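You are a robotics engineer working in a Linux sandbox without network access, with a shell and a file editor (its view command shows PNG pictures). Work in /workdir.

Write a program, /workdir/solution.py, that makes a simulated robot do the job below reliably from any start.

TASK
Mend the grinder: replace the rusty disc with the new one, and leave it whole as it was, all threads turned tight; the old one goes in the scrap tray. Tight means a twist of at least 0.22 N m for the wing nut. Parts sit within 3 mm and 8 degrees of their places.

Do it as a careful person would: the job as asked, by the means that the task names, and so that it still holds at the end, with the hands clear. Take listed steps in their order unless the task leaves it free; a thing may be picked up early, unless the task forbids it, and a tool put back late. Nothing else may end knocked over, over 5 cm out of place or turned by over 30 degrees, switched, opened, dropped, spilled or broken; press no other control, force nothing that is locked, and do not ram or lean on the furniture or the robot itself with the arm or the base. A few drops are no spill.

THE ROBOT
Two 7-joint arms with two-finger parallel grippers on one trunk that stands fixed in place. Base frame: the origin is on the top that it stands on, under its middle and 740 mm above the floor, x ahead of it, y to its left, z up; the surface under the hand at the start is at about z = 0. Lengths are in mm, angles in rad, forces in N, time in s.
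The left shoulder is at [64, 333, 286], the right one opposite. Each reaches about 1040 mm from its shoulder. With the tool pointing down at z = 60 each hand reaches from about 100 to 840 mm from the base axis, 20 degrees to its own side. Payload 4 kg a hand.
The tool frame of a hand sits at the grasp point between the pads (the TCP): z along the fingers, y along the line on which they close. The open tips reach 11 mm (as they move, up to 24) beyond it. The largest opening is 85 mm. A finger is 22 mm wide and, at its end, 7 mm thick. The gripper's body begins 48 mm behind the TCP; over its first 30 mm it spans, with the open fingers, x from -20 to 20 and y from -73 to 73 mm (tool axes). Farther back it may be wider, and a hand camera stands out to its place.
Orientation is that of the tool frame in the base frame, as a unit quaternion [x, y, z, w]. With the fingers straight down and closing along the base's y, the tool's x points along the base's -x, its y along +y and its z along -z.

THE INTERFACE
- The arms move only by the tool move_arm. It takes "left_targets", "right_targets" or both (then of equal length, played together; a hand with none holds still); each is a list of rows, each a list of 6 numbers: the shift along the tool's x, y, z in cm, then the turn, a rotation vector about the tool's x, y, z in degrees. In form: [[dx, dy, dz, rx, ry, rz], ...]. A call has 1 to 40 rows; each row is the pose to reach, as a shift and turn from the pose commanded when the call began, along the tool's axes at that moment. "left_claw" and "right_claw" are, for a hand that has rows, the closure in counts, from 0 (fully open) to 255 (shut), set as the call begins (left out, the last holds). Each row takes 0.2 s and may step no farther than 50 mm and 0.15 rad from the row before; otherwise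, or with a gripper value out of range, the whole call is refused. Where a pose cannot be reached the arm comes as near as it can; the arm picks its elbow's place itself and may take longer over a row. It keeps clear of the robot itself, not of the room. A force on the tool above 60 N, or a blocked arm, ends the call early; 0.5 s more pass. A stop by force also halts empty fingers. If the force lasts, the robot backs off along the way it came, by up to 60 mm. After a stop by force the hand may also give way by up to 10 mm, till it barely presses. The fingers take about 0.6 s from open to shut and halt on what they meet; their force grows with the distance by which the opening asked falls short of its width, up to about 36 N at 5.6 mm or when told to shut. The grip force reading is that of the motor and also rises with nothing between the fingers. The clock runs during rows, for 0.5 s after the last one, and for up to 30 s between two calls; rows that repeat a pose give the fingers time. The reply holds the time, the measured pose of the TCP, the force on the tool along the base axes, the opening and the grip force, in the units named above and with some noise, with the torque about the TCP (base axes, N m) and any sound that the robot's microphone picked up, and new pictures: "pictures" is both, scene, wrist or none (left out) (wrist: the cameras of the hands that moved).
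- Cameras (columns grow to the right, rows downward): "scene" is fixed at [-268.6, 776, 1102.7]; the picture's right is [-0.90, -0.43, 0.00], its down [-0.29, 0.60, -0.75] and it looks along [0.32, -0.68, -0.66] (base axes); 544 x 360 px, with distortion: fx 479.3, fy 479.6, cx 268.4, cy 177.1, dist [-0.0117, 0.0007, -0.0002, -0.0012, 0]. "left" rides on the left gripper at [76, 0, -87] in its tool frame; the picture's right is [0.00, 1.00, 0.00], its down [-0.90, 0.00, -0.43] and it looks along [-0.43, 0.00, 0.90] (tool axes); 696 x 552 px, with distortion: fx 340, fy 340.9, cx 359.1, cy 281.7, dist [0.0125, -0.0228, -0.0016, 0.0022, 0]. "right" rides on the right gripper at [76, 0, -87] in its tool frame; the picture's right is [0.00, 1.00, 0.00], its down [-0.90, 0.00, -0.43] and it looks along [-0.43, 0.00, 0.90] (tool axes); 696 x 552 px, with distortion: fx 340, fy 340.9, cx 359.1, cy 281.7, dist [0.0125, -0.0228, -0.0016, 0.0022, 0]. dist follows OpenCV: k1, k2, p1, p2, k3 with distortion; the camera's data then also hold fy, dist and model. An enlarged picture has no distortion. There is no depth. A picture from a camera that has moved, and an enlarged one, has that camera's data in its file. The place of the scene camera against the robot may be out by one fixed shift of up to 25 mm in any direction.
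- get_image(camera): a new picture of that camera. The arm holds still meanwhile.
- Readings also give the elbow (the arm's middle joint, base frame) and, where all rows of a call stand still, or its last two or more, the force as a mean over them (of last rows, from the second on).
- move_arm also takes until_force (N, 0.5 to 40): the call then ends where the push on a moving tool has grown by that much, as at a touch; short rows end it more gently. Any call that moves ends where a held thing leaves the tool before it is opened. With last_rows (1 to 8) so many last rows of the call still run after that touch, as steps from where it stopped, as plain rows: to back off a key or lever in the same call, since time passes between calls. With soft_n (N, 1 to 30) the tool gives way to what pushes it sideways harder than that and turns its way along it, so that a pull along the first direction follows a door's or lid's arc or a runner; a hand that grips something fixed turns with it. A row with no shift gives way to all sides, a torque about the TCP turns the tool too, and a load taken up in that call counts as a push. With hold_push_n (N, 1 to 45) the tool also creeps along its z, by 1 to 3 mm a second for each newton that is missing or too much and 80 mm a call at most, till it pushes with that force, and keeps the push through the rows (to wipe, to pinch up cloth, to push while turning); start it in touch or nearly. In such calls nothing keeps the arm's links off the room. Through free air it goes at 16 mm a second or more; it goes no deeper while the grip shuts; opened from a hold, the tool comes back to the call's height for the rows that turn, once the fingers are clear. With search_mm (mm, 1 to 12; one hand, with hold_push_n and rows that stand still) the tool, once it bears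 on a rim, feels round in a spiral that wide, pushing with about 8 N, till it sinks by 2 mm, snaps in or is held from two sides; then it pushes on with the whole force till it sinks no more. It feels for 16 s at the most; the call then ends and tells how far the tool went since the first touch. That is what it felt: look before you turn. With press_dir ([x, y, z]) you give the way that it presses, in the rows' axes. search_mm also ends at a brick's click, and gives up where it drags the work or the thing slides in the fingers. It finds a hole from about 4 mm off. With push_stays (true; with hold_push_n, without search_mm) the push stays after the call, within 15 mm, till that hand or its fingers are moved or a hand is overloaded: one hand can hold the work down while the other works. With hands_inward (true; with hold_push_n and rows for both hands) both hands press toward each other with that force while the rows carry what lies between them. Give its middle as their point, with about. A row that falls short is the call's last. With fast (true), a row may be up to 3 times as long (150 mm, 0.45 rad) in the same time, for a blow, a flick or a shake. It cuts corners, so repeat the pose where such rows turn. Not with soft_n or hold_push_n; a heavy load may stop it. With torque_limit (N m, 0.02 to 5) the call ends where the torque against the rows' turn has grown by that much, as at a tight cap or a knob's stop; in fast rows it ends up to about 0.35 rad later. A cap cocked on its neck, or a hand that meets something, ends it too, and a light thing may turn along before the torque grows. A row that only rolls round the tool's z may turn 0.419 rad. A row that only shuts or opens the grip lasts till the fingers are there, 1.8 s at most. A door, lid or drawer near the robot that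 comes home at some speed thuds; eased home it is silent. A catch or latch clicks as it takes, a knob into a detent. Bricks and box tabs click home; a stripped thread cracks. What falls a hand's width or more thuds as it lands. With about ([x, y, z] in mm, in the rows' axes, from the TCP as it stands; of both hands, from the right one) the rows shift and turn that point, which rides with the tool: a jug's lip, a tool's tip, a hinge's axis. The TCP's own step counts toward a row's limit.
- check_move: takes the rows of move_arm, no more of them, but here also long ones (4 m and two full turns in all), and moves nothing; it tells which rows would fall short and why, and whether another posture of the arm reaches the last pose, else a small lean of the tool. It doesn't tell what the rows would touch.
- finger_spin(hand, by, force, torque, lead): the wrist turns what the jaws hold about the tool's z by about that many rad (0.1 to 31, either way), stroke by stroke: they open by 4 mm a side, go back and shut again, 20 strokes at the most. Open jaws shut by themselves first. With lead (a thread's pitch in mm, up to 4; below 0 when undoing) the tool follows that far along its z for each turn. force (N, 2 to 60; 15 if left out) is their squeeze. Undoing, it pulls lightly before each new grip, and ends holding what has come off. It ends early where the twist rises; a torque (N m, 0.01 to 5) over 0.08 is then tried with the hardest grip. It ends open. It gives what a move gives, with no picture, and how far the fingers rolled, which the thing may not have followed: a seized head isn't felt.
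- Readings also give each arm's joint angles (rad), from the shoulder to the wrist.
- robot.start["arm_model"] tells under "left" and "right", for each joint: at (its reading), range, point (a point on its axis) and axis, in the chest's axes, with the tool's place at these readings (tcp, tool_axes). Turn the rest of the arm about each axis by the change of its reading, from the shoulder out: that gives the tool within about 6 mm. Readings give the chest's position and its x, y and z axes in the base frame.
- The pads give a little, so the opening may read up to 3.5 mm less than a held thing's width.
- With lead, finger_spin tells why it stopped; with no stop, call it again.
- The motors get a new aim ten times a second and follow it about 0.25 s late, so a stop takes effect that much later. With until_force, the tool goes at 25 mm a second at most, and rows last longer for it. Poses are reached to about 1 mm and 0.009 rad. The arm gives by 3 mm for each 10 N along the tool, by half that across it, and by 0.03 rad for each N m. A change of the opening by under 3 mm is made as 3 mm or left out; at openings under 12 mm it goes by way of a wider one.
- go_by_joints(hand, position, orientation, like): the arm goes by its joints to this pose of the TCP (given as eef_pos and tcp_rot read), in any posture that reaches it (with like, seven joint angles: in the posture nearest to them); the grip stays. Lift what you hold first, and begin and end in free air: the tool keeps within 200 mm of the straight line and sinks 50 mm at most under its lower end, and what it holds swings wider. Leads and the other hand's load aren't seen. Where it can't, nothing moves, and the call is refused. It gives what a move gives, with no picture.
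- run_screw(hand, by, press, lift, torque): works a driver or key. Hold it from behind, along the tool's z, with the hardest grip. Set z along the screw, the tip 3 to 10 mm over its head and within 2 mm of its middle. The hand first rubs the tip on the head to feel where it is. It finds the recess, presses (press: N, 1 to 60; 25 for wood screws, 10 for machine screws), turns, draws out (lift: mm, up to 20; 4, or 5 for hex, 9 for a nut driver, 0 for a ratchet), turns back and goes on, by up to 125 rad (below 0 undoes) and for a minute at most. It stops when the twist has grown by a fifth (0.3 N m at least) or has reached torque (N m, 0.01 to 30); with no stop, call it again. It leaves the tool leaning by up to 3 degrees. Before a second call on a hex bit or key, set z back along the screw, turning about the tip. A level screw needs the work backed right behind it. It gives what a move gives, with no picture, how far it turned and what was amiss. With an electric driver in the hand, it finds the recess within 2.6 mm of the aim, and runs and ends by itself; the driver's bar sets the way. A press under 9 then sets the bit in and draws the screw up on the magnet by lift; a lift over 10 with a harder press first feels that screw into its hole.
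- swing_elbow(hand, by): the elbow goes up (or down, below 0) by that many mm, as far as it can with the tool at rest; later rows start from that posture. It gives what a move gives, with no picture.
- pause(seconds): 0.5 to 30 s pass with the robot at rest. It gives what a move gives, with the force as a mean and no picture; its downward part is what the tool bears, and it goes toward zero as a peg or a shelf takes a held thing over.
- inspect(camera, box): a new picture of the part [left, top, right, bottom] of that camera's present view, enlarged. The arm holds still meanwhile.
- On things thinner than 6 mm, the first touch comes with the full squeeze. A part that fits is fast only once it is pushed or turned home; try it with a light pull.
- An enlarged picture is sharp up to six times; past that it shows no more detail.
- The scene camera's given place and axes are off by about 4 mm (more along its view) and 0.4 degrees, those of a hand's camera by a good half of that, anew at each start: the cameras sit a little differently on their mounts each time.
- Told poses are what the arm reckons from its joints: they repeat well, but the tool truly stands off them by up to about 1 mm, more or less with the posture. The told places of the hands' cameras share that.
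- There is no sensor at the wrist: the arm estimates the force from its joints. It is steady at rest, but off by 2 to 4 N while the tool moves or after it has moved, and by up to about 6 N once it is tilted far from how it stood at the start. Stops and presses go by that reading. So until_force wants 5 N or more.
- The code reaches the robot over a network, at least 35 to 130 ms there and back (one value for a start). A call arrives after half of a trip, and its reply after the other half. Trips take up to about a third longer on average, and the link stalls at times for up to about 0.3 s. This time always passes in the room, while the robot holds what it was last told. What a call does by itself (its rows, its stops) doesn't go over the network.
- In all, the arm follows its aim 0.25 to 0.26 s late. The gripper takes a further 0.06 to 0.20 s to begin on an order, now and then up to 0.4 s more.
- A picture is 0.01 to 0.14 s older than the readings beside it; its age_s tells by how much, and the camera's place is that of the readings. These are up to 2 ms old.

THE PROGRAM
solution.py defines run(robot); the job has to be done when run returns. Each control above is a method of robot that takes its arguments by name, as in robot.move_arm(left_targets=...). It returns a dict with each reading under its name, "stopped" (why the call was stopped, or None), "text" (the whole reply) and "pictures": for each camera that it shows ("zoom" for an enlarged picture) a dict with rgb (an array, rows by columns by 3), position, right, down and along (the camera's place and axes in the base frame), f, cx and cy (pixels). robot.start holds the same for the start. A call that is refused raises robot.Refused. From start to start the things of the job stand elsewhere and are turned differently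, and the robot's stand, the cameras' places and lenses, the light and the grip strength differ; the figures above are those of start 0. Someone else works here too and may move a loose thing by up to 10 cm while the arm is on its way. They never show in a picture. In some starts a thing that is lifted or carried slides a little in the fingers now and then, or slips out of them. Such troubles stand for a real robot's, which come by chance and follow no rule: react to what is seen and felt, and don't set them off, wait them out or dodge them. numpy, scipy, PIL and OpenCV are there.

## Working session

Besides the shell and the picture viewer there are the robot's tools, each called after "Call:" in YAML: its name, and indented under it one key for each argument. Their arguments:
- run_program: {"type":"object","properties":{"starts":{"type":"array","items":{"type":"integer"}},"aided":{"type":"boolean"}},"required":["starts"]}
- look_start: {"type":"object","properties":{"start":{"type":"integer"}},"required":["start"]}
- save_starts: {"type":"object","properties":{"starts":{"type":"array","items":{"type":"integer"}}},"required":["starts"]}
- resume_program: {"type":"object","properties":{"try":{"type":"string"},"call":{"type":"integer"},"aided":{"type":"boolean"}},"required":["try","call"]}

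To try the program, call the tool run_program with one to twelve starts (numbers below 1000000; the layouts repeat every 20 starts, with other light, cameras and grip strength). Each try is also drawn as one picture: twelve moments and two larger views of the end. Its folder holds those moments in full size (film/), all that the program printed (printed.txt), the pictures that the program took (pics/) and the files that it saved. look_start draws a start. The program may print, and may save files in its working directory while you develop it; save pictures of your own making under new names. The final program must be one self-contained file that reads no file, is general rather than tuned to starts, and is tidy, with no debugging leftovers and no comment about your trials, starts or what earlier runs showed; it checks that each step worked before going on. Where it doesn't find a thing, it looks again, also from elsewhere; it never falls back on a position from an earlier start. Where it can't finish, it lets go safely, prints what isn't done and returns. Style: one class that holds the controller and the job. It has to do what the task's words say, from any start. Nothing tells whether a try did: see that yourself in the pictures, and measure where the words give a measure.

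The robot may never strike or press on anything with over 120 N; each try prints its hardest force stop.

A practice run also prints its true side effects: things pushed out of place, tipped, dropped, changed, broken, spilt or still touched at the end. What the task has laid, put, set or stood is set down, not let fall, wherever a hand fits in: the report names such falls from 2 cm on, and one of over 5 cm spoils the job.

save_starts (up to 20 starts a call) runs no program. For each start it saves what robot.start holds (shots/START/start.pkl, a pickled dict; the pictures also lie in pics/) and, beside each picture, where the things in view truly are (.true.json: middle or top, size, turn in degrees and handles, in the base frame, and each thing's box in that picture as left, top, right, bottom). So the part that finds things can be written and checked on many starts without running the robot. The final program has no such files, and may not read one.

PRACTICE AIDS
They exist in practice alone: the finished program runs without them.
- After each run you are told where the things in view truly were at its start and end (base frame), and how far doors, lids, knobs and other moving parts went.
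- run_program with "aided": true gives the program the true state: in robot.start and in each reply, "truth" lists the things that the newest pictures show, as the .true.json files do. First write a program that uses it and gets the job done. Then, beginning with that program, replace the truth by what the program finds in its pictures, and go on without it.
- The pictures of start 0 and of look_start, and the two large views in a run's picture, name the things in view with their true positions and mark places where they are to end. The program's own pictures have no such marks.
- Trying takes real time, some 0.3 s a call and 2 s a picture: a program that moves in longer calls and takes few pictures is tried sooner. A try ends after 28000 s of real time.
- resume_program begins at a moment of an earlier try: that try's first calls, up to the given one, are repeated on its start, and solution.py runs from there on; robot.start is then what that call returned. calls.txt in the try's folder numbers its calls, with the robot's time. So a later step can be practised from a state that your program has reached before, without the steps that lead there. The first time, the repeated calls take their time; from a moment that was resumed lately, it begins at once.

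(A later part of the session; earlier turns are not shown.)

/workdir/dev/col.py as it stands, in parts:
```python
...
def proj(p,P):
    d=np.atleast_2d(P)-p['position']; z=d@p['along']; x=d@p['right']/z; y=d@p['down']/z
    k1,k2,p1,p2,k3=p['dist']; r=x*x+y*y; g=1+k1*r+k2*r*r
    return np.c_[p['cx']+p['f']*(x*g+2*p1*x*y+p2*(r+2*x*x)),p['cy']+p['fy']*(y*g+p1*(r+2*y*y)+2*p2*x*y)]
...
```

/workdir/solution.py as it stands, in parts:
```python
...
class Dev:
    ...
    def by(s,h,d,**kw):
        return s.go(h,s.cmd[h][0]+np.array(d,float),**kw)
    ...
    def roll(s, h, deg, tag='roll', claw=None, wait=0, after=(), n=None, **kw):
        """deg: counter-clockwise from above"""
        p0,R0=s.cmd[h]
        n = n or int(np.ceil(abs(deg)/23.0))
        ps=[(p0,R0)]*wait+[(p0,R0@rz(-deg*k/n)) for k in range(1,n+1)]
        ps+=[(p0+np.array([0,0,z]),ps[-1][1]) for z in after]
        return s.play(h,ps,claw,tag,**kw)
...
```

View /workdir/dev/t.png

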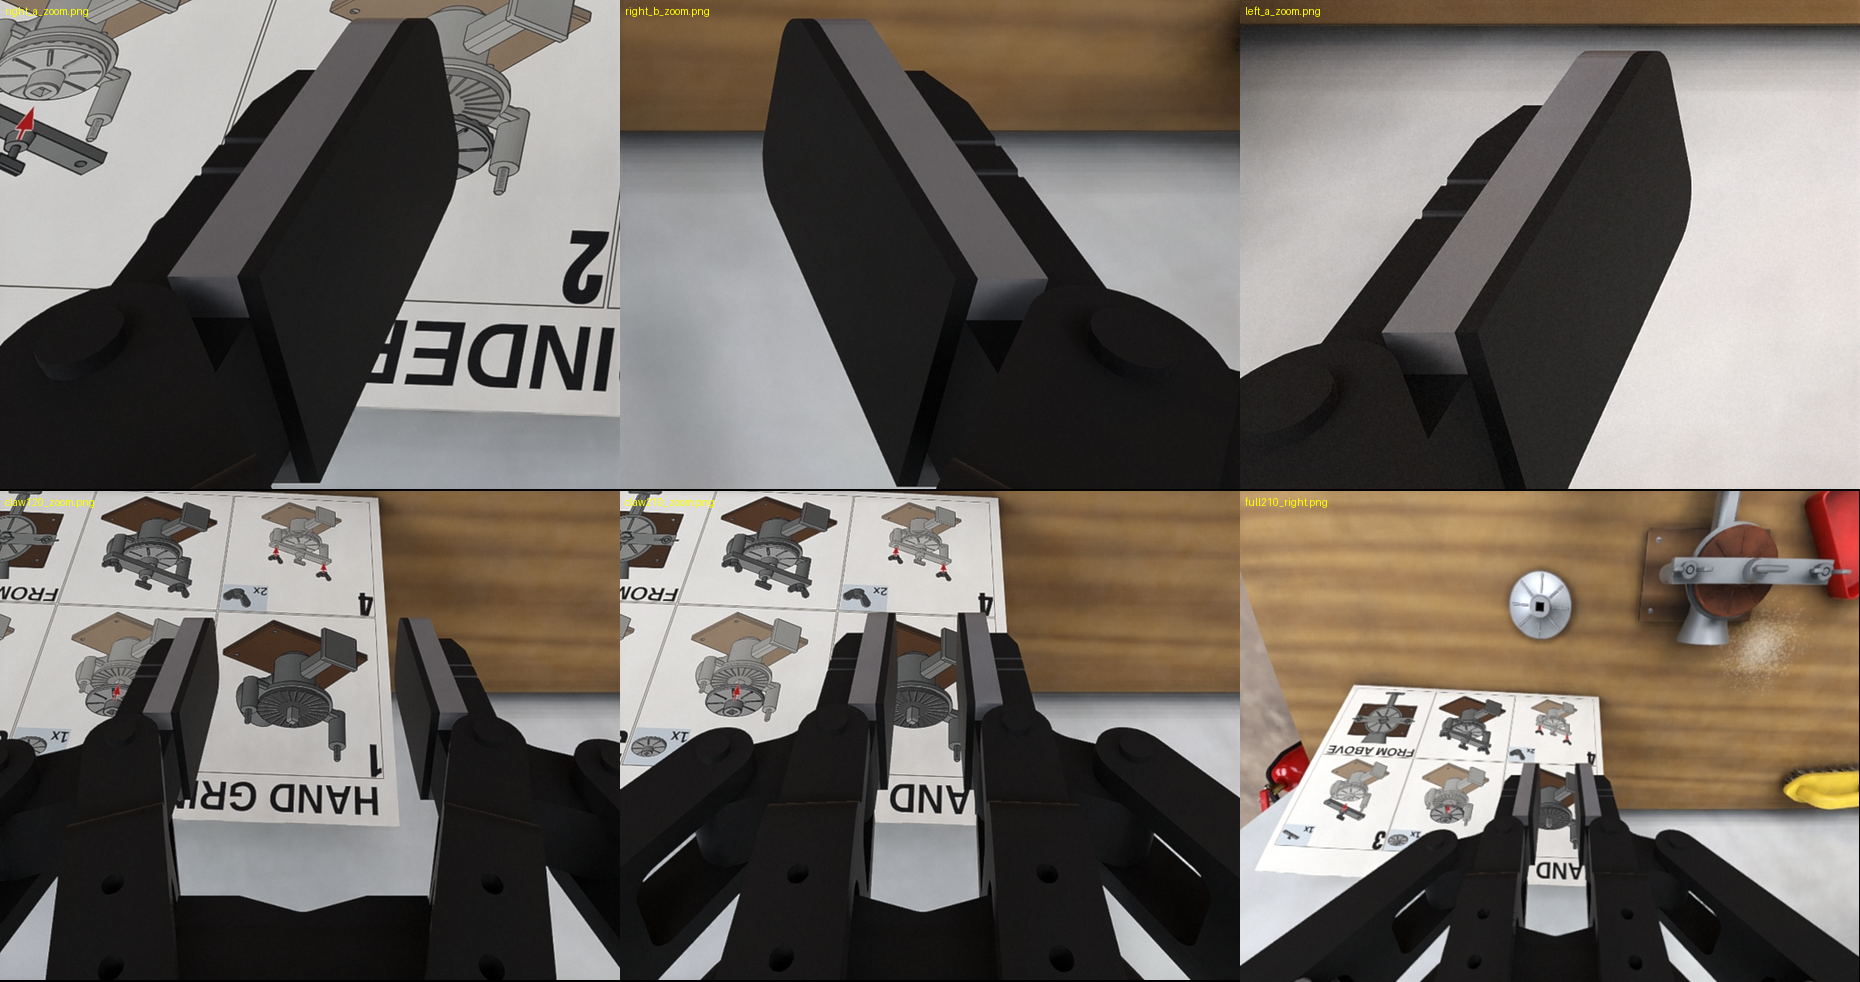

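```bash
cd /workdir; mkdir -p src
cat > src/a_head.py <<'EOF'
"""Mend the hand grinder: swap its rusty disc for the new one and build it up again.

Lengths are in mm and angles in degrees. A pose is a 4 x 4 matrix in the base frame.
A part's frame lies in the middle of its foot, with z up and x along its length.
"""
import cv2
import numpy as np
from scipy import ndimage
from scipy.spatial import ConvexHull
from scipy.spatial.transform import Rotation


# ---------------------------------------------------------------- geometry

def pose_at(x=0.0, y=0.0, z=0.0, yaw=0.0, roll=0.0, pitch=0.0):
    pose = np.eye(4)
    pose[:3, :3] = Rotation.from_euler("xyz", [roll, pitch, yaw], degrees=True).as_matrix()
    pose[:3, 3] = x, y, z
    return pose


def moved(pose, points):
    return np.asarray(points, float) @ pose[:3, :3].T + pose[:3, 3]


def shifted(pose, x=0.0, y=0.0, z=0.0):
    return pose_at(x, y, z) @ pose


def yaw_of(pose):
    return float(np.degrees(np.arctan2(pose[1, 0], pose[0, 0])))


def tilt_of(pose):
    return float(np.degrees(np.arccos(np.clip(pose[2, 2], -1, 1))))


def wrapped(angle, period=360.0):
    return (angle + period / 2) % period - period / 2


def ring(radius, z, x=0.0, y=0.0, sides=32):
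    a = np.arange(sides) * 2 * np.pi / sides
    return np.c_[x + radius * np.cos(a), y + radius * np.sin(a), np.full(sides, float(z))]


def square(side, z):
    return np.array([[1, 1, 0], [-1, 1, 0], [-1, -1, 0], [1, -1, 0]]) * side / 2 + [0, 0, z]


def turned(profile, x=0.0, y=0.0, sides=32):
    """Corners of a body of revolution from its (radius, z) profile."""
    return np.vstack([ring(r, z, x, y, sides) for r, z in profile])


def block(xs, ys, zs):
    return np.array([[x, y, z] for x in xs for y in ys for z in zs], float)


def make_shape(bodies, loops=(), lines=(), spacing=1.5):
    """Edge model of a part: convex bodies, rims of holes on upward faces and plain lines."""
    edges, planes = [], []
    for corners in bodies:
        hull = ConvexHull(corners)
        planes.append(np.unique(np.round(hull.equations, 6), axis=0))
        normals = hull.equations[:, :3]
        for face, neighbours in enumerate(hull.neighbors):
            for k, other in enumerate(neighbours):
                if other > face and normals[face] @ normals[other] < 0.9999:
                    a, b = corners[np.delete(hull.simplices[face], k)]
                    edges.append((a, b, normals[face], normals[other],
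                                  normals[face] @ normals[other] < 0.8, 1.0))
    up = np.array([0.0, 0.0, 1.0])
    for loop in loops:
        edges += [(a, b, up, up, True, 2.0) for a, b in zip(loop, np.roll(loop, -1, axis=0))]
    edges += [(np.array(a, float), np.array(b, float), 0 * up, 0 * up, True, 1.0) for a, b in lines]
    samples = []
    for a, b, one, other, sharp, weight in edges:
        length = np.linalg.norm(b - a)
        count = max(1, round(length / spacing))
        for k in range(count):
            samples.append([*(a + (b - a) * (k + 0.5) / count), *(b - a) / length, *one, *other,
                            sharp, weight * length / count])
    samples = np.array(samples)
    return {"bodies": list(bodies), "planes": planes, "points": samples[:, :3],
            "tangents": samples[:, 3:6], "one": samples[:, 6:9], "other": samples[:, 9:12],
            "sharp": samples[:, 12] > 0, "weights": samples[:, 13]}


EOF
cat > src/b_models.py <<'EOF'
# ---------------------------------------------------------------- the parts

STUD_X = 72.0
STUD_TOP = 151.0
DISC_Z = 100.0
BRIDGE_Z = 130.0
NUT_Z = 141.0
PITCH = 1.25


def nut_shape():
    wing = [(5.6, 3.0), (8.5, 2.0), (19.5, 11.0), (21.0, 16.5), (20.0, 20.5), (16.5, 21.8),
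            (12.0, 19.5), (5.6, 10.0)]
    wings = [np.array([[s * x, y, z] for x, z in wing for y in (-1.9, 1.9)]) for s in (1, -1)]
    return make_shape([turned([(8.5, 0), (8.5, 10)])] + wings, [ring(4.6, 10)], spacing=1.0)


def bridge_shape():
    bar = block((-86, 86), (-12, 12), (0, 11))
    boss = turned([(11, 11), (11, 21)])
    stem = turned([(4, 21), (4, 36)], sides=16)
    handle = np.vstack([block((-17, 17), (-2, 2), (37, 44)), block((-15, 15), (-4, 4), (37, 44)),
                        block((-15, 15), (-2, 2), (35, 46))])
    return make_shape([bar, boss, stem, handle], [ring(4.6, 11, s * STUD_X) for s in (1, -1)])


def disc_shape():
    plate = turned([(47.5, 2), (47.5, 7), (15, 16)], sides=64)
    return make_shape([plate, turned([(15, 15), (15, 28)], sides=48)], [square(13, 28)])


def frame_shape():
    """The grinder without its disc, bridge and nuts."""
    bodies = [turned([(53, 92), (53, 99)], sides=64),
              np.vstack([square(12, 99), square(12, 118), square(8.5, 122)])]
    for x in (STUD_X, -STUD_X):
        bodies.append(turned([(11, 80), (11, BRIDGE_Z)], x))
        bodies.append(turned([(4, BRIDGE_Z), (4, STUD_TOP - 1.5), (3, STUD_TOP)], x, sides=24))
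    return make_shape(bodies)


def pad_shape(inner=42.5, face=(44.0, 50.0), root=-26.5, tip=11.0, lip=(10.0, 9.0)):
    """Straight edges of the fully open finger pads, in the tool frame."""
    lines = []
    for s in (1, -1):
        lines += [((11, s * face[0], root + 1), (11, s * face[0], tip - 6)),
                  ((11, s * face[1], root + 1), (11, s * face[1], tip - 6)),
                  ((11, s * (face[0] + 0.7), root), (11, s * (face[1] - 0.7), root)),
                  ((-11, s * inner, root + 4), (-11, s * inner, tip - 7)),
                  ((-5, s * inner, tip), (5, s * inner, tip)),
                  ((lip[0], s * (inner + 1.5), lip[1]), (lip[0], s * (face[1] - 0.7), lip[1]))]
    return make_shape([], lines=lines, spacing=0.8)


def tip_reach(opening):
    """How far the finger tips stand beyond the TCP at this opening."""
    return 24.0 - 57.15 + np.sqrt(57.15 ** 2 - (opening / 2 - 6.2) ** 2)


def finger_bodies(opening):
    """Convex hulls of the fingers and the palm in the tool frame."""
    half, tip = opening / 2, tip_reach(opening)
    bodies = [block((-38, 38), (-40, 40), (-140, -66))]
    for s in (1, -1):
        pad = block((-11.5, 11.5), (s * half, s * (half + 8)), (tip - 38, tip + 0.3))
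        back = block((-8, 8), (s * (half + 7), s * (half + 14)), (tip - 38, tip - 8))
        link = np.vstack([block((-15, 15), (s * (half + 2), s * (half + 20)), (tip - 48, tip - 33)),
                          block((-20, 20), (s * 6, s * 45), (-80, -62)),
                          block((-10, 10), (s * (half + 36), s * (half * 0.3 + 64)), (tip - 75, tip - 55))])
        bodies += [pad, back, link]
    return bodies


EOF
cat > src/d_vision.py <<'EOF'
    # ------------------------------------------------------------ pictures

    def make_view(self, picture, hand=None):
        """An undistorted picture with its camera; a hand's camera gets its calibration."""
        rgb = np.ascontiguousarray(picture["rgb"])
        matrix = np.array([[picture["f"], 0, picture["cx"]],
                           [0, picture.get("fy", picture["f"]), picture["cy"]], [0, 0, 1]])
        if "dist" in picture:
            rgb = cv2.undistort(rgb, matrix, np.array(picture["dist"], float))
        camera = np.eye(4)
        axes = np.c_[picture["right"], picture["down"], picture["along"]]
        camera[:3, :3] = Rotation.from_matrix(axes).as_matrix()
        camera[:3, 3] = picture["position"]
        view = {"rgb": rgb.astype(np.float32), "matrix": matrix, "camera": camera, "blockers": []}
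        if hand in self.mount:
            view["camera"] = camera @ self.correction[hand]
            view["tool"] = view["camera"] @ np.linalg.inv(self.mount[hand])
            planes = [ConvexHull(body).equations for body in finger_bodies(self.opening(hand))]
            view["blockers"] = [({"planes": planes}, view["tool"])]
        return view

    @staticmethod
    def project(view, points):
        """Pixels and depths of points of the base frame."""
        local = (np.asarray(points, float) - view["camera"][:3, 3]) @ view["camera"][:3, :3]
        depth = np.maximum(local[..., 2], 1e-3)
        return (local[..., :2] / depth[..., None] * np.diag(view["matrix"])[:2]
                + view["matrix"][:2, 2]), depth

    @staticmethod
    def hidden(eye, points, things):
        """Which points have one of the (shape, pose) things between them and the eye."""
        result = np.zeros(len(points), bool)
        for shape, pose in things:
            back = np.linalg.inv(pose)
            start = moved(back, points)
            ray = moved(back, eye) - start
            for planes in shape["planes"]:
                height = start @ planes[:, :3].T + planes[:, 3] + 0.1
                slope = ray @ planes[:, :3].T
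                cut = -height / np.where(np.abs(slope) < 1e-9, 1e-9, slope)
                enter = np.where(slope < 0, cut, 0).max(axis=1)
                leave = np.where(slope >= 0, cut, 1).min(axis=1)
                result |= enter < leave
        return result

    def outline(self, view, shape, pose, others=()):
        """Indices of the model's edge samples that this view shows."""
        eye = view["camera"][:3, 3]
        sight = moved(np.linalg.inv(pose), eye) - shape["points"]
        one = np.sum(sight * shape["one"], axis=1) >= 0
        other = np.sum(sight * shape["other"], axis=1) >= 0
        points = moved(pose, shape["points"])
        pixels, _ = self.project(view, points)
        inside = np.all((pixels > 3) & (pixels < np.array(view["rgb"].shape[1::-1]) - 4), axis=1)
        index = np.flatnonzero(inside & ((one != other) | (shape["sharp"] & one)))
        return index[~self.hidden(eye, points[index], [(shape, pose), *others, *view["blockers"]])]

    def edge_search(self, view, shape, pose, reach, others=()):
        """For each visible edge sample, the picture's edges that cross its normal within reach."""
        index = self.outline(view, shape, pose, others)
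        if len(index) < 8:
            return None
        points = moved(pose, shape["points"][index])
        pixels, depth = self.project(view, points)
        along = self.project(view, points + 0.1 * shape["tangents"][index] @ pose[:3, :3].T)[0] - pixels
        scale = view["matrix"][0, 0] / depth
        length = np.linalg.norm(along, axis=1) + 1e-9
        along /= length[:, None]
        normal = along[:, ::-1] * [1, -1]
        span = max(reach * np.median(scale), 3.0)
        stride = max(0.5, span / 24)
        steps = np.arange(-np.ceil(span / stride) - 3, np.ceil(span / stride) + 4) * stride
        profile = 0
        for side in np.array([-1.0, -0.5, 0.0, 0.5, 1.0]) * max(1.0, 0.3 * np.median(scale)):
            at = (pixels + side * along)[:, None] + steps[None, :, None] * normal[:, None]
            at = at.astype(np.float32)
            profile = profile + cv2.remap(view["rgb"], at[..., 0], at[..., 1], cv2.INTER_LINEAR,
                                          borderMode=cv2.BORDER_REPLICATE) / 5
        blur = max(1.0, 0.9 / stride)
        slope = ndimage.gaussian_filter1d(profile, blur, axis=1, order=1, mode="nearest") * blur * 2.5
        grey = slope.mean(axis=2, keepdims=True)
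        contrast = np.sqrt(grey[..., 0] ** 2 + 4 * np.mean((slope - grey) ** 2, axis=2))
        contrast /= 20 + 0.5 * profile.mean(axis=(1, 2))[:, None]
        before, here, after = contrast[:, :-2], contrast[:, 1:-1], contrast[:, 2:]
        peak = (here > before) & (here >= after) & (here > 0.04)
        offset = steps[1:-1] + stride * 0.5 * (before - after) / np.minimum(before - 2 * here + after, -1e-6) * peak
        return {"view": view, "points": shape["points"][index], "pixels": pixels, "normal": normal,
                "scale": scale, "offset": offset, "strength": peak * here / (here + 0.25),
                "weights": shape["weights"][index] * np.minimum(1, length / scale * 10)}

    def support(self, views, shape, pose, others=(), slack=0.35):
        """Share (0 to 1) of the model's visible edges that the pictures bear out."""
        found = total = 0.0
        for view in views:
            seen = self.edge_search(view, shape, pose, 3 * slack, others)
            if seen is not None:
                width = np.maximum(slack * seen["scale"], 0.8)[:, None]
                match = np.minimum(1, 2.5 * seen["strength"]) * np.exp(-0.5 * (seen["offset"] / width) ** 2)
                found += seen["weights"] @ match.max(axis=1)
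                total += seen["weights"].sum()
        return found / total if total else 0.0

    def fit(self, views, shape, pose, spread, reach=4.0, others=(), pivot=None):
        """Move a model onto the pictures' edges.

        spread says how far it may be off: mm along and degrees about the base axes.
        """
        spread = np.array(spread, float) * np.r_[1, 1, 1, np.radians([1, 1, 1])]
        pivot = pose[:3, 3] if pivot is None else pivot
        start, change = pose, np.zeros(6)

        def changed(by):
            motion = np.eye(4)
            motion[:3, :3] = Rotation.from_rotvec(by[3:] * spread[3:]).as_matrix()
            motion[:3, 3] = pivot + by[:3] * spread[:3] - motion[:3, :3] @ pivot
            return motion @ start

        def across(seen, at):
            pixels = self.project(seen["view"], moved(at, seen["points"]))[0]
            return np.sum((pixels - seen["pixels"]) * seen["normal"], axis=1)

        while reach > 0.3:
            searches = [self.edge_search(view, shape, pose, reach, others) for view in views]
            searches = [seen for seen in searches if seen is not None]
            nudged = [changed(change + 0.01 * axis) for axis in np.eye(6)]
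            slopes = [np.stack([across(seen, at) for at in nudged], axis=1) / 0.01 for seen in searches]
            step = np.zeros(6)
            for width in reach * np.array([0.5, 0.5, 0.4, 0.4, 0.3, 0.3]):
                normal_matrix, pull = np.eye(6), -(change + step)
                for seen, slope in zip(searches, slopes):
                    sigma = np.maximum(width * seen["scale"], 0.6)
                    miss = seen["offset"] - (slope @ step)[:, None]
                    belief = seen["strength"] ** 2 * np.exp(-0.5 * (miss / sigma[:, None]) ** 2)
                    belief /= belief.sum(axis=1, keepdims=True) + 0.04
                    weights = 0.3 * seen["weights"] / sigma ** 2
                    normal_matrix += slope.T @ (slope * (weights * belief.sum(axis=1))[:, None])
                    pull += slope.T @ (weights * np.sum(belief * miss, axis=1))
                step += np.linalg.solve(normal_matrix, pull)
            change += step
            pose = changed(change)
            reach *= 0.65
        return pose

EOF
cat > dev/lab.py <<'EOF'
import pickle,glob,json,sys,time
src=open('/workdir/src/a_head.py').read()+open('/workdir/src/b_models.py').read()
src+='''
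class V:
    def __init__(s): s.mount={}; s.correction={}; s.open=85.1
    def opening(s,h): return s.open
'''+open('/workdir/src/d_vision.py').read()
exec(src)
np.set_printoptions(precision=2,suppress=True,linewidth=200)
def load(f): return pickle.load(open(f,'rb'))
def pic(f): return list(load(f)['pictures'].values())[0]
NOM=np.eye(4); NOM[:3,:3]=np.array([[0,1,0],[-0.9026,0,-0.4305],[-0.4305,0,0.9026]]).T; NOM[:3,:3]=Rotation.from_matrix(NOM[:3,:3]).as_matrix(); NOM[:3,3]=76,0,-87
def tool_of(r,h):
    T=np.eye(4); T[:3,:3]=Rotation.from_quat(r[h+'_tcp_rot']).as_matrix(); T[:3,3]=r[h+'_eef_pos']; return T
def draw(v,view,things,k=1.0,gain=1.0):
    im=np.clip(view['rgb'][...,::-1]*gain,0,255).astype(np.uint8); im=cv2.resize(im,None,fx=k,fy=k,interpolation=cv2.INTER_CUBIC)
    for i,(sh,po) in enumerate(things):
        idx=v.outline(view,sh,po,[t for j,t in enumerate(things) if j!=i])
        px,_=v.project(view,moved(po,sh['points'][idx]))
        for q in (px+0.5)*k-0.5: cv2.circle(im,(int(q[0]*16),int(q[1]*16)),16,[(0,255,0),(255,0,255),(0,255,255),(255,255,0),(0,0,255)][i%5],-1,cv2.LINE_AA,4)
    return im
def sheet(ims,cols,f='/workdir/dev/t.png'):
    H=max(i.shape[0] for i in ims);W=max(i.shape[1] for i in ims)
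    out=np.zeros((H*((len(ims)+cols-1)//cols),W*cols,3),np.uint8)
    for n,i in enumerate(ims): out[n//cols*H:n//cols*H+i.shape[0],n%cols*W:n%cols*W+i.shape[1]]=i
    cv2.imwrite(f,out)
def six(T): return np.r_[T[:3,3],np.degrees(Rotation.from_matrix(T[:3,:3]).as_rotvec())]
EOF
cat > dev/pads.py <<'EOF'
from lab import *
v=V()
data=[]
for d in sorted(glob.glob('/workdir/runs/006_start*')):
    for h in ('left','right'):
        fs=[f'{d}/{h}_{k}.pkl' for k in ('both','a','b')]
        views=[v.make_view(pic(f)) for f in fs if glob.glob(f)]
        for w in views: w['camera']=NOM.copy()
        data.append([d[-7:]+h,views,np.eye(4)])
P=dict(inner=42.5,face=[44.,50.],root=-26.5,tip=11.,lip=[10.,9.])
for it in range(7):
    sh=pad_shape(**P); res=[]
    n=[len(pad_shape(**P)['points'])]
    for e in data:
        T=v.fit(e[1][:1],sh,np.eye(4),[2,2,2,.25,.25,.25],reach=6,pivot=NOM[:3,3]); e[2]=T
    E=np.array([six(np.linalg.inv(NOM)@np.linalg.inv(e[2])@NOM) for e in data])
    print(it,P,'\n mean',E.mean(0),'sd',E.std(0),'supp',np.round(np.mean([v.support(e[1][:1],sh,e[2]) for e in data]),2))
    # shape update by coordinate search on fine support
    def score(Q): 
        s=pad_shape(**Q); return np.mean([v.support(e[1],s,e[2],slack=0.5 if it<2 else 0.2) for e in data[::1] if len(e[1])>1])
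    import copy
    for key,i in [('face',0),('face',1),('root',None),('tip',None),('lip',1)]:
        best=[]
        for dlt in np.array([-2,-1,0,1,2])*(0.5 if it<2 else 0.12):
            Q=copy.deepcopy(P)
            if i is None: Q[key]=round(Q[key]+dlt,2)
            else: Q[key][i]=round(Q[key][i]+dlt,2)
            best.append((score(Q),Q))
        P=json.loads(json.dumps(max(best,key=lambda t:t[0])[1]))
sh=pad_shape(**P)
print(E); print([round(v.support(e[1][:1],sh,e[2]),2) for e in data])
e=[e for e in data if len(e[1])>1]
sheet([draw(v,x[1][k],[(sh,x[2])],gain=1.6) for x in e[:2] for k in (1,2)],4)
EOF
cd dev; time python3 pads.py
```

```text
0 {'inner': 42.5, 'face': [44.0, 50.0], 'root': -26.5, 'tip': 11.0, 'lip': [10.0, 9.0]} 
 mean [ 0.34  1.1   1.08  0.08  0.01 -0.02] sd [1.22 1.45 2.43 0.09 0.09 0.07] supp 0.79
1 {'inner': 42.5, 'face': [44.0, 49.0], 'root': -26.5, 'tip': 11.0, 'lip': [10.0, 9.0]} 
 mean [ 0.34  1.11  1.08  0.07  0.01 -0.02] sd [1.23 1.45 2.42 0.09 0.1  0.07] supp 0.99
2 {'inner': 42.5, 'face': [44.0, 49.0], 'root': -26.5, 'tip': 11.0, 'lip': [10.0, 9.0]} 
 mean [ 0.34  1.11  1.08  0.07  0.01 -0.02] sd [1.23 1.45 2.42 0.09 0.1  0.07] supp 0.99
3 {'inner': 42.5, 'face': [44.0, 49.0], 'root': -26.5, 'tip': 11.0, 'lip': [10.0, 8.88]} 
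 mean [ 0.34  1.05  1.08  0.03  0.01 -0.02] sd [1.23 1.45 2.42 0.09 0.1  0.07] supp 0.99
4 {'inner': 42.5, 'face': [44.0, 49.0], 'root': -26.5, 'tip': 11.0, 'lip': [10.0, 8.88]} 
 mean [ 0.34  1.05  1.08  0.03  0.01 -0.02] sd [1.23 1.45 2.42 0.09 0.1  0.07] supp 0.99
5 {'inner': 42.5, 'face': [44.0, 49.0], 'root': -26.5, 'tip': 11.0, 'lip': [10.0, 8.88]} 
 mean [ 0.34  1.05  1.08  0.03  0.01 -0.02] sd [1.23 1.45 2.42 0.09 0.1  0.07] supp 0.99
6 {'inner': 42.5, 'face': [44.0, 49.0], 'root': -26.5, 'tip': 11.0, 'lip': [10.0, 8.88]} 
 mean [ 0.34  1.05  1.08  0.03  0.01 -0.02] sd [1.23 1.45 2.42 0.09 0.1  0.07] supp 0.99
[[-1.19 -0.63  2.39 -0.01  0.14 -0.03]
 [ 1.72  2.64  2.01  0.07 -0.08  0.05]
 [ 0.63  1.05  2.2   0.1  -0.06  0.03]
 [ 0.86  3.36 -1.37 -0.06  0.04 -0.  ]
 [ 1.87  3.45 -1.57 -0.07 -0.12 -0.02]
 [ 0.52  2.34  1.57 -0.06  0.06 -0.11]
 [ 0.91 -0.48 -2.38  0.25 -0.15  0.09]
 [-1.1  -0.05  1.91 -0.02 -0.11 -0.1 ]
 [-0.76  1.23  4.04  0.12 -0.13 -0.11]
 [-0.86  0.45  1.28  0.19  0.15  0.08]
 [ 2.31  1.18  5.44  0.02  0.04 -0.04]
 [-0.05  0.08  2.98 -0.02 -0.12  0.07]
 [ 0.29  1.42  2.11 -0.05  0.04 -0.  ]
 [ 2.88 -0.27  3.49  0.08  0.   -0.11]
 [-0.11 -2.14 -2.74  0.04  0.1  -0.11]
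 [-0.8   1.67 -0.14 -0.08  0.08 -0.12]
 [ 0.59  1.28  3.54  0.05  0.04 -0.02]
 [-0.44  0.58  2.31 -0.15 -0.03 -0.13]
 [-0.63  1.9  -0.81  0.02  0.08  0.01]
 [-1.77  2.71 -4.44 -0.    0.08  0.02]
 [-0.21 -1.21 -2.08  0.09 -0.08  0.06]
 [ 0.63  3.21  1.67  0.11  0.13  0.07]
 [ 0.22  1.47  1.38  0.01  0.16  0.04]
 [ 2.71 -0.09  3.18  0.06 -0.08 -0.14]]
[np.float64(1.0), np.float64(1.0), np.float64(0.99), np.float64(0.99), np.float64(0.98), np.float64(0.99), np.float64(0.99), np.float64(0.99), np.float64(0.99), np.float64(0.98), np.float64(0.99), np.float64(0.97), np.float64(0.98), np.float64(0.99), np.float64(0.99), np.float64(0.98), np.float64(0.99), np.float64(0.98), np.float64(0.99), np.float64(0.99), np.float64(0.99), np.float64(0.98), np.float64(0.99), np.float64(0.98)]
real	0m9.673s
user	0m9.658s
sys	0m0.152s
```

View /workdir/dev/t.png

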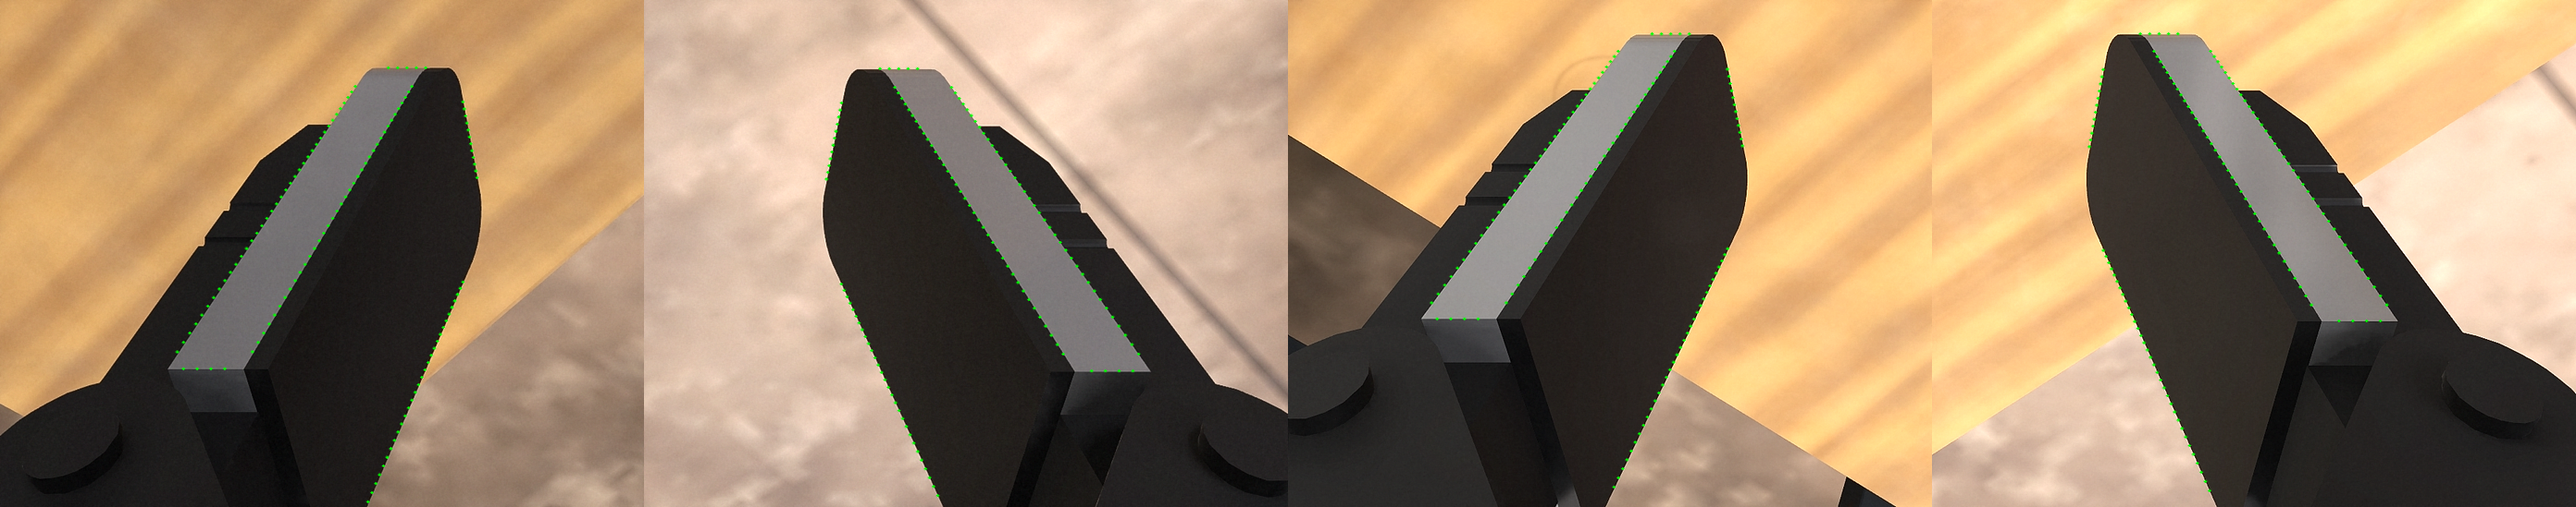

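Call:
save_starts:
  starts: [20,21,22,23,24,25,26,27,28,29,30,31,32,33,34,35,36,37,38,39]

```text
shots/20: start.pkl, pics/000_scene.true.json, pics/000_right.true.json, pics/000_left.true.json
shots/21: start.pkl, pics/000_scene.true.json, pics/000_right.true.json, pics/000_left.true.json
shots/22: start.pkl, pics/000_scene.true.json, pics/000_right.true.json, pics/000_left.true.json
shots/23: start.pkl, pics/000_scene.true.json, pics/000_right.true.json, pics/000_left.true.json
shots/24: start.pkl, pics/000_scene.true.json, pics/000_right.true.json, pics/000_left.true.json
shots/25: start.pkl, pics/000_scene.true.json, pics/000_right.true.json, pics/000_left.true.json
shots/26: start.pkl, pics/000_scene.true.json, pics/000_right.true.json, pics/000_left.true.json
shots/27: start.pkl, pics/000_scene.true.json, pics/000_right.true.json, pics/000_left.true.json
shots/28: start.pkl, pics/000_scene.true.json, pics/000_right.true.json, pics/000_left.true.json
shots/29: start.pkl, pics/000_scene.true.json, pics/000_right.true.json, pics/000_left.true.json
shots/30: start.pkl, pics/000_scene.true.json, pics/000_right.true.json, pics/000_left.true.json
shots/31: start.pkl, pics/000_scene.true.json, pics/000_right.true.json, pics/000_left.true.json
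shots/32: start.pkl, pics/000_scene.true.json, pics/000_right.true.json, pics/000_left.true.json
shots/33: start.pkl, pics/000_scene.true.json, pics/000_right.true.json, pics/000_left.true.json
shots/34: start.pkl, pics/000_scene.true.json, pics/000_right.true.json, pics/000_left.true.json
shots/35: start.pkl, pics/000_scene.true.json, pics/000_right.true.json, pics/000_left.true.json
shots/36: start.pkl, pics/000_scene.true.json, pics/000_right.true.json, pics/000_left.true.json
shots/37: start.pkl, pics/000_scene.true.json, pics/000_right.true.json, pics/000_left.true.json
shots/38: start.pkl, pics/000_scene.true.json, pics/000_right.true.json, pics/000_left.true.json
shots/39: start.pkl, pics/000_scene.true.json, pics/000_right.true.json, pics/000_left.true.json
```

```bash
cd /workdir/dev; cat > pads2.py <<'EOF'
from lab import *
v=V()
sh=pad_shape(42.5,(44,49),-26.5,11,(10,8.88))
E={'left':[],'right':[]};S=[]
for s in range(40):
    d=load(f'/workdir/shots/{s}/start.pkl')
    for h in E:
        w=v.make_view(d['pictures'][h]); w['camera']=NOM.copy()
        T=v.fit([w],sh,np.eye(4),[2,2,2,.25,.25,.25],reach=6,pivot=NOM[:3,3])
        M=np.linalg.inv(T)@NOM
        E[h].append(np.r_[M[:3,3],six(np.linalg.inv(NOM)@M)[3:]]); S.append(v.support([w],sh,T))
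for h in E: print(h,np.mean(E[h],0),np.std(E[h],0))
print(np.sort(S)[:6])
# scale from the partly closed fingers
for st in (1,):
    w=v.make_view(pic(f'/workdir/runs/006_start{st}/right_both.pkl')); w['camera']=NOM.copy()
    T=v.fit([w],sh,np.eye(4),[2,2,2,.25,.25,.25],reach=6,pivot=NOM[:3,3]); print('cam',(np.linalg.inv(T)@NOM)[:3,3])
    for c,o in ((60,65.1),(120,45.1),(170,28.4),(210,15.2),(255,0)):
        w=v.make_view(pic(f'/workdir/runs/006_start{st}/claw{c}.pkl')); w['camera']=NOM.copy()
        one=lambda s:make_shape([],lines=[((11,s*(o/2+y),-25.5),(11,s*(o/2+y),5)) for y in (1.5,6.5)]+[((11,s*(o/2+2),-26.5),(11,s*(o/2+6),-26.5)),((10,s*(o/2+1.5),8.88),(10,s*(o/2+6),8.88))],spacing=.5)
        out=[]
        for s in (1,-1):
            P=v.fit([w],one(s),T@pose_at(z=tip_reach(o)-11),[0,1,2,0,0,0],reach=2); out.append((np.linalg.inv(T)@P)[:3,3])
        print(c,o,'extra gap',round(out[0][1]-out[1][1],2),'tip',round(11+out[0][2],2),round(11+out[1][2],2),'model',round(tip_reach(o),2))
EOF
python3 pads2.py
```

```text
left [ 74.9    0.01 -86.32   0.02   0.02  -0.  ] [1.85 1.52 2.7  0.08 0.08 0.11]
right [ 74.99   0.26 -86.56   0.03   0.02  -0.  ] [1.76 1.32 2.55 0.08 0.09 0.12]
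[0.94 0.95 0.95 0.95 0.95 0.96]
cam [ 73.56   0.86 -89.69]
60 65.1 extra gap -0.03 tip 17.68 17.67 model 17.56
120 45.1 extra gap 0.09 tip 21.85 21.84 model 21.61
170 28.4 extra gap -0.11 tip 23.76 23.73 model 23.44
210 15.2 extra gap 0.14 tip 24.35 24.43 model 23.98
255 0 extra gap -1.6 tip 23.96 23.98 model 23.66
```

```bash
cd /workdir; python3 - <<'EOF'
import re
s=open('src/b_models.py').read()
s=s.replace("def pad_shape(inner=42.5, face=(44.0, 50.0), root=-26.5, tip=11.0, lip=(10.0, 9.0)):","def pad_shape(inner=42.5, face=(44.0, 49.0), root=-26.5, tip=11.0, lip=(10.0, 8.9)):")
s=s.replace("24.0 - 57.15 + np.sqrt(57.15 ** 2 - (opening / 2 - 6.2) ** 2)","24.35 - 57.15 + np.sqrt(57.15 ** 2 - (opening / 2 - 5.8) ** 2)")
open('src/b_models.py','w').write(s)
EOF
cat >> dev/lab.py <<'EOF'
def calibrated(start,h):
    v=V(); d=load(f'/workdir/shots/{start}/start.pkl'); w=v.make_view(d['pictures'][h]); told=w['camera'].copy(); w['camera']=NOM.copy()
    T=v.fit([w],pad_shape(),np.eye(4),[2,2,2,.25,.25,.25],reach=6,pivot=NOM[:3,3])
    v.mount[h]=np.linalg.inv(T)@NOM; v.correction[h]=np.linalg.inv(told)@tool_of(d,h)@v.mount[h]
    return v
def union(*parts):
    out={'bodies':[], 'planes':[]}
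    keys=('points','tangents','one','other','sharp','weights')
    for k in keys: out[k]=[]
    for sh,po in parts:
        R=po[:3,:3]
        out['bodies']+=[moved(po,b) for b in sh['bodies']]
        out['planes']+=[np.c_[p[:,:3]@R.T,p[:,3]-p[:,:3]@R.T@po[:3,3]] for p in sh['planes']]
        out['points'].append(moved(po,sh['points']))
        for k in ('tangents','one','other'): out[k].append(sh[k]@R.T)
        for k in ('sharp','weights'): out[k].append(sh[k])
    for k in keys: out[k]=np.concatenate(out[k])
    return out
EOF
cat > dev/ov.py <<'EOF'
from lab import *
v=calibrated(1,'right')
G=pose_at(260,-200,0,-90)
F,D,B,N=frame_shape(),disc_shape(),bridge_shape(),nut_shape()
fr=(F,np.eye(4)); di=(D,pose_at(z=100)); br=(B,pose_at(z=130)); nu=[(N,pose_at(x,0,141)) for x in (72,-72)]
ims=[]
for f,sh,P,o in [('004_start1/bare2',union(fr),G,85),('004_start1/shaft_b',union(fr),G,85),('004_start1/nobridge2',union(fr,di),G,85),('004_start1/stud_b',union(fr,di,br),G,85),('002_start1/d_z',union(fr,di,br,*nu),G,85),('002_start1/a_z1',union(fr,di,br,*nu),G,85)]:
    v.open=o; w=v.make_view(pic(f'/workdir/runs/{f}.pkl'),'right')
    t=time.time(); T=v.fit([w],sh,P,[2,2,1,.2,.2,1],reach=3)
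    print(f,six(np.linalg.inv(P)@T),round(v.support([w],sh,T),2),round(time.time()-t,2))
    ims.append(draw(v,w,[(sh,T)]))
sheet(ims,3)
EOF
cd dev; python3 ov.py
```

```text
004_start1/bare2 [-0.33  0.05  0.06  0.29  0.06  0.07] 0.62 0.05
004_start1/shaft_b [-0.13  1.11 -1.42 -0.06  0.02  0.07] 0.66 0.02
004_start1/nobridge2 [-0.35  0.15 -0.07  0.21  0.05  0.  ] 0.58 0.08
004_start1/stud_b [-0.35 -0.25 -1.48  0.68 -0.27  0.37] 0.92 0.03
002_start1/d_z [-0.34  1.61 -0.6   0.34  0.09  0.07] 0.55 0.19
002_start1/a_z1 [-0.44  0.11 -2.92 -0.25 -0.14  0.  ] 0.83 0.07
```

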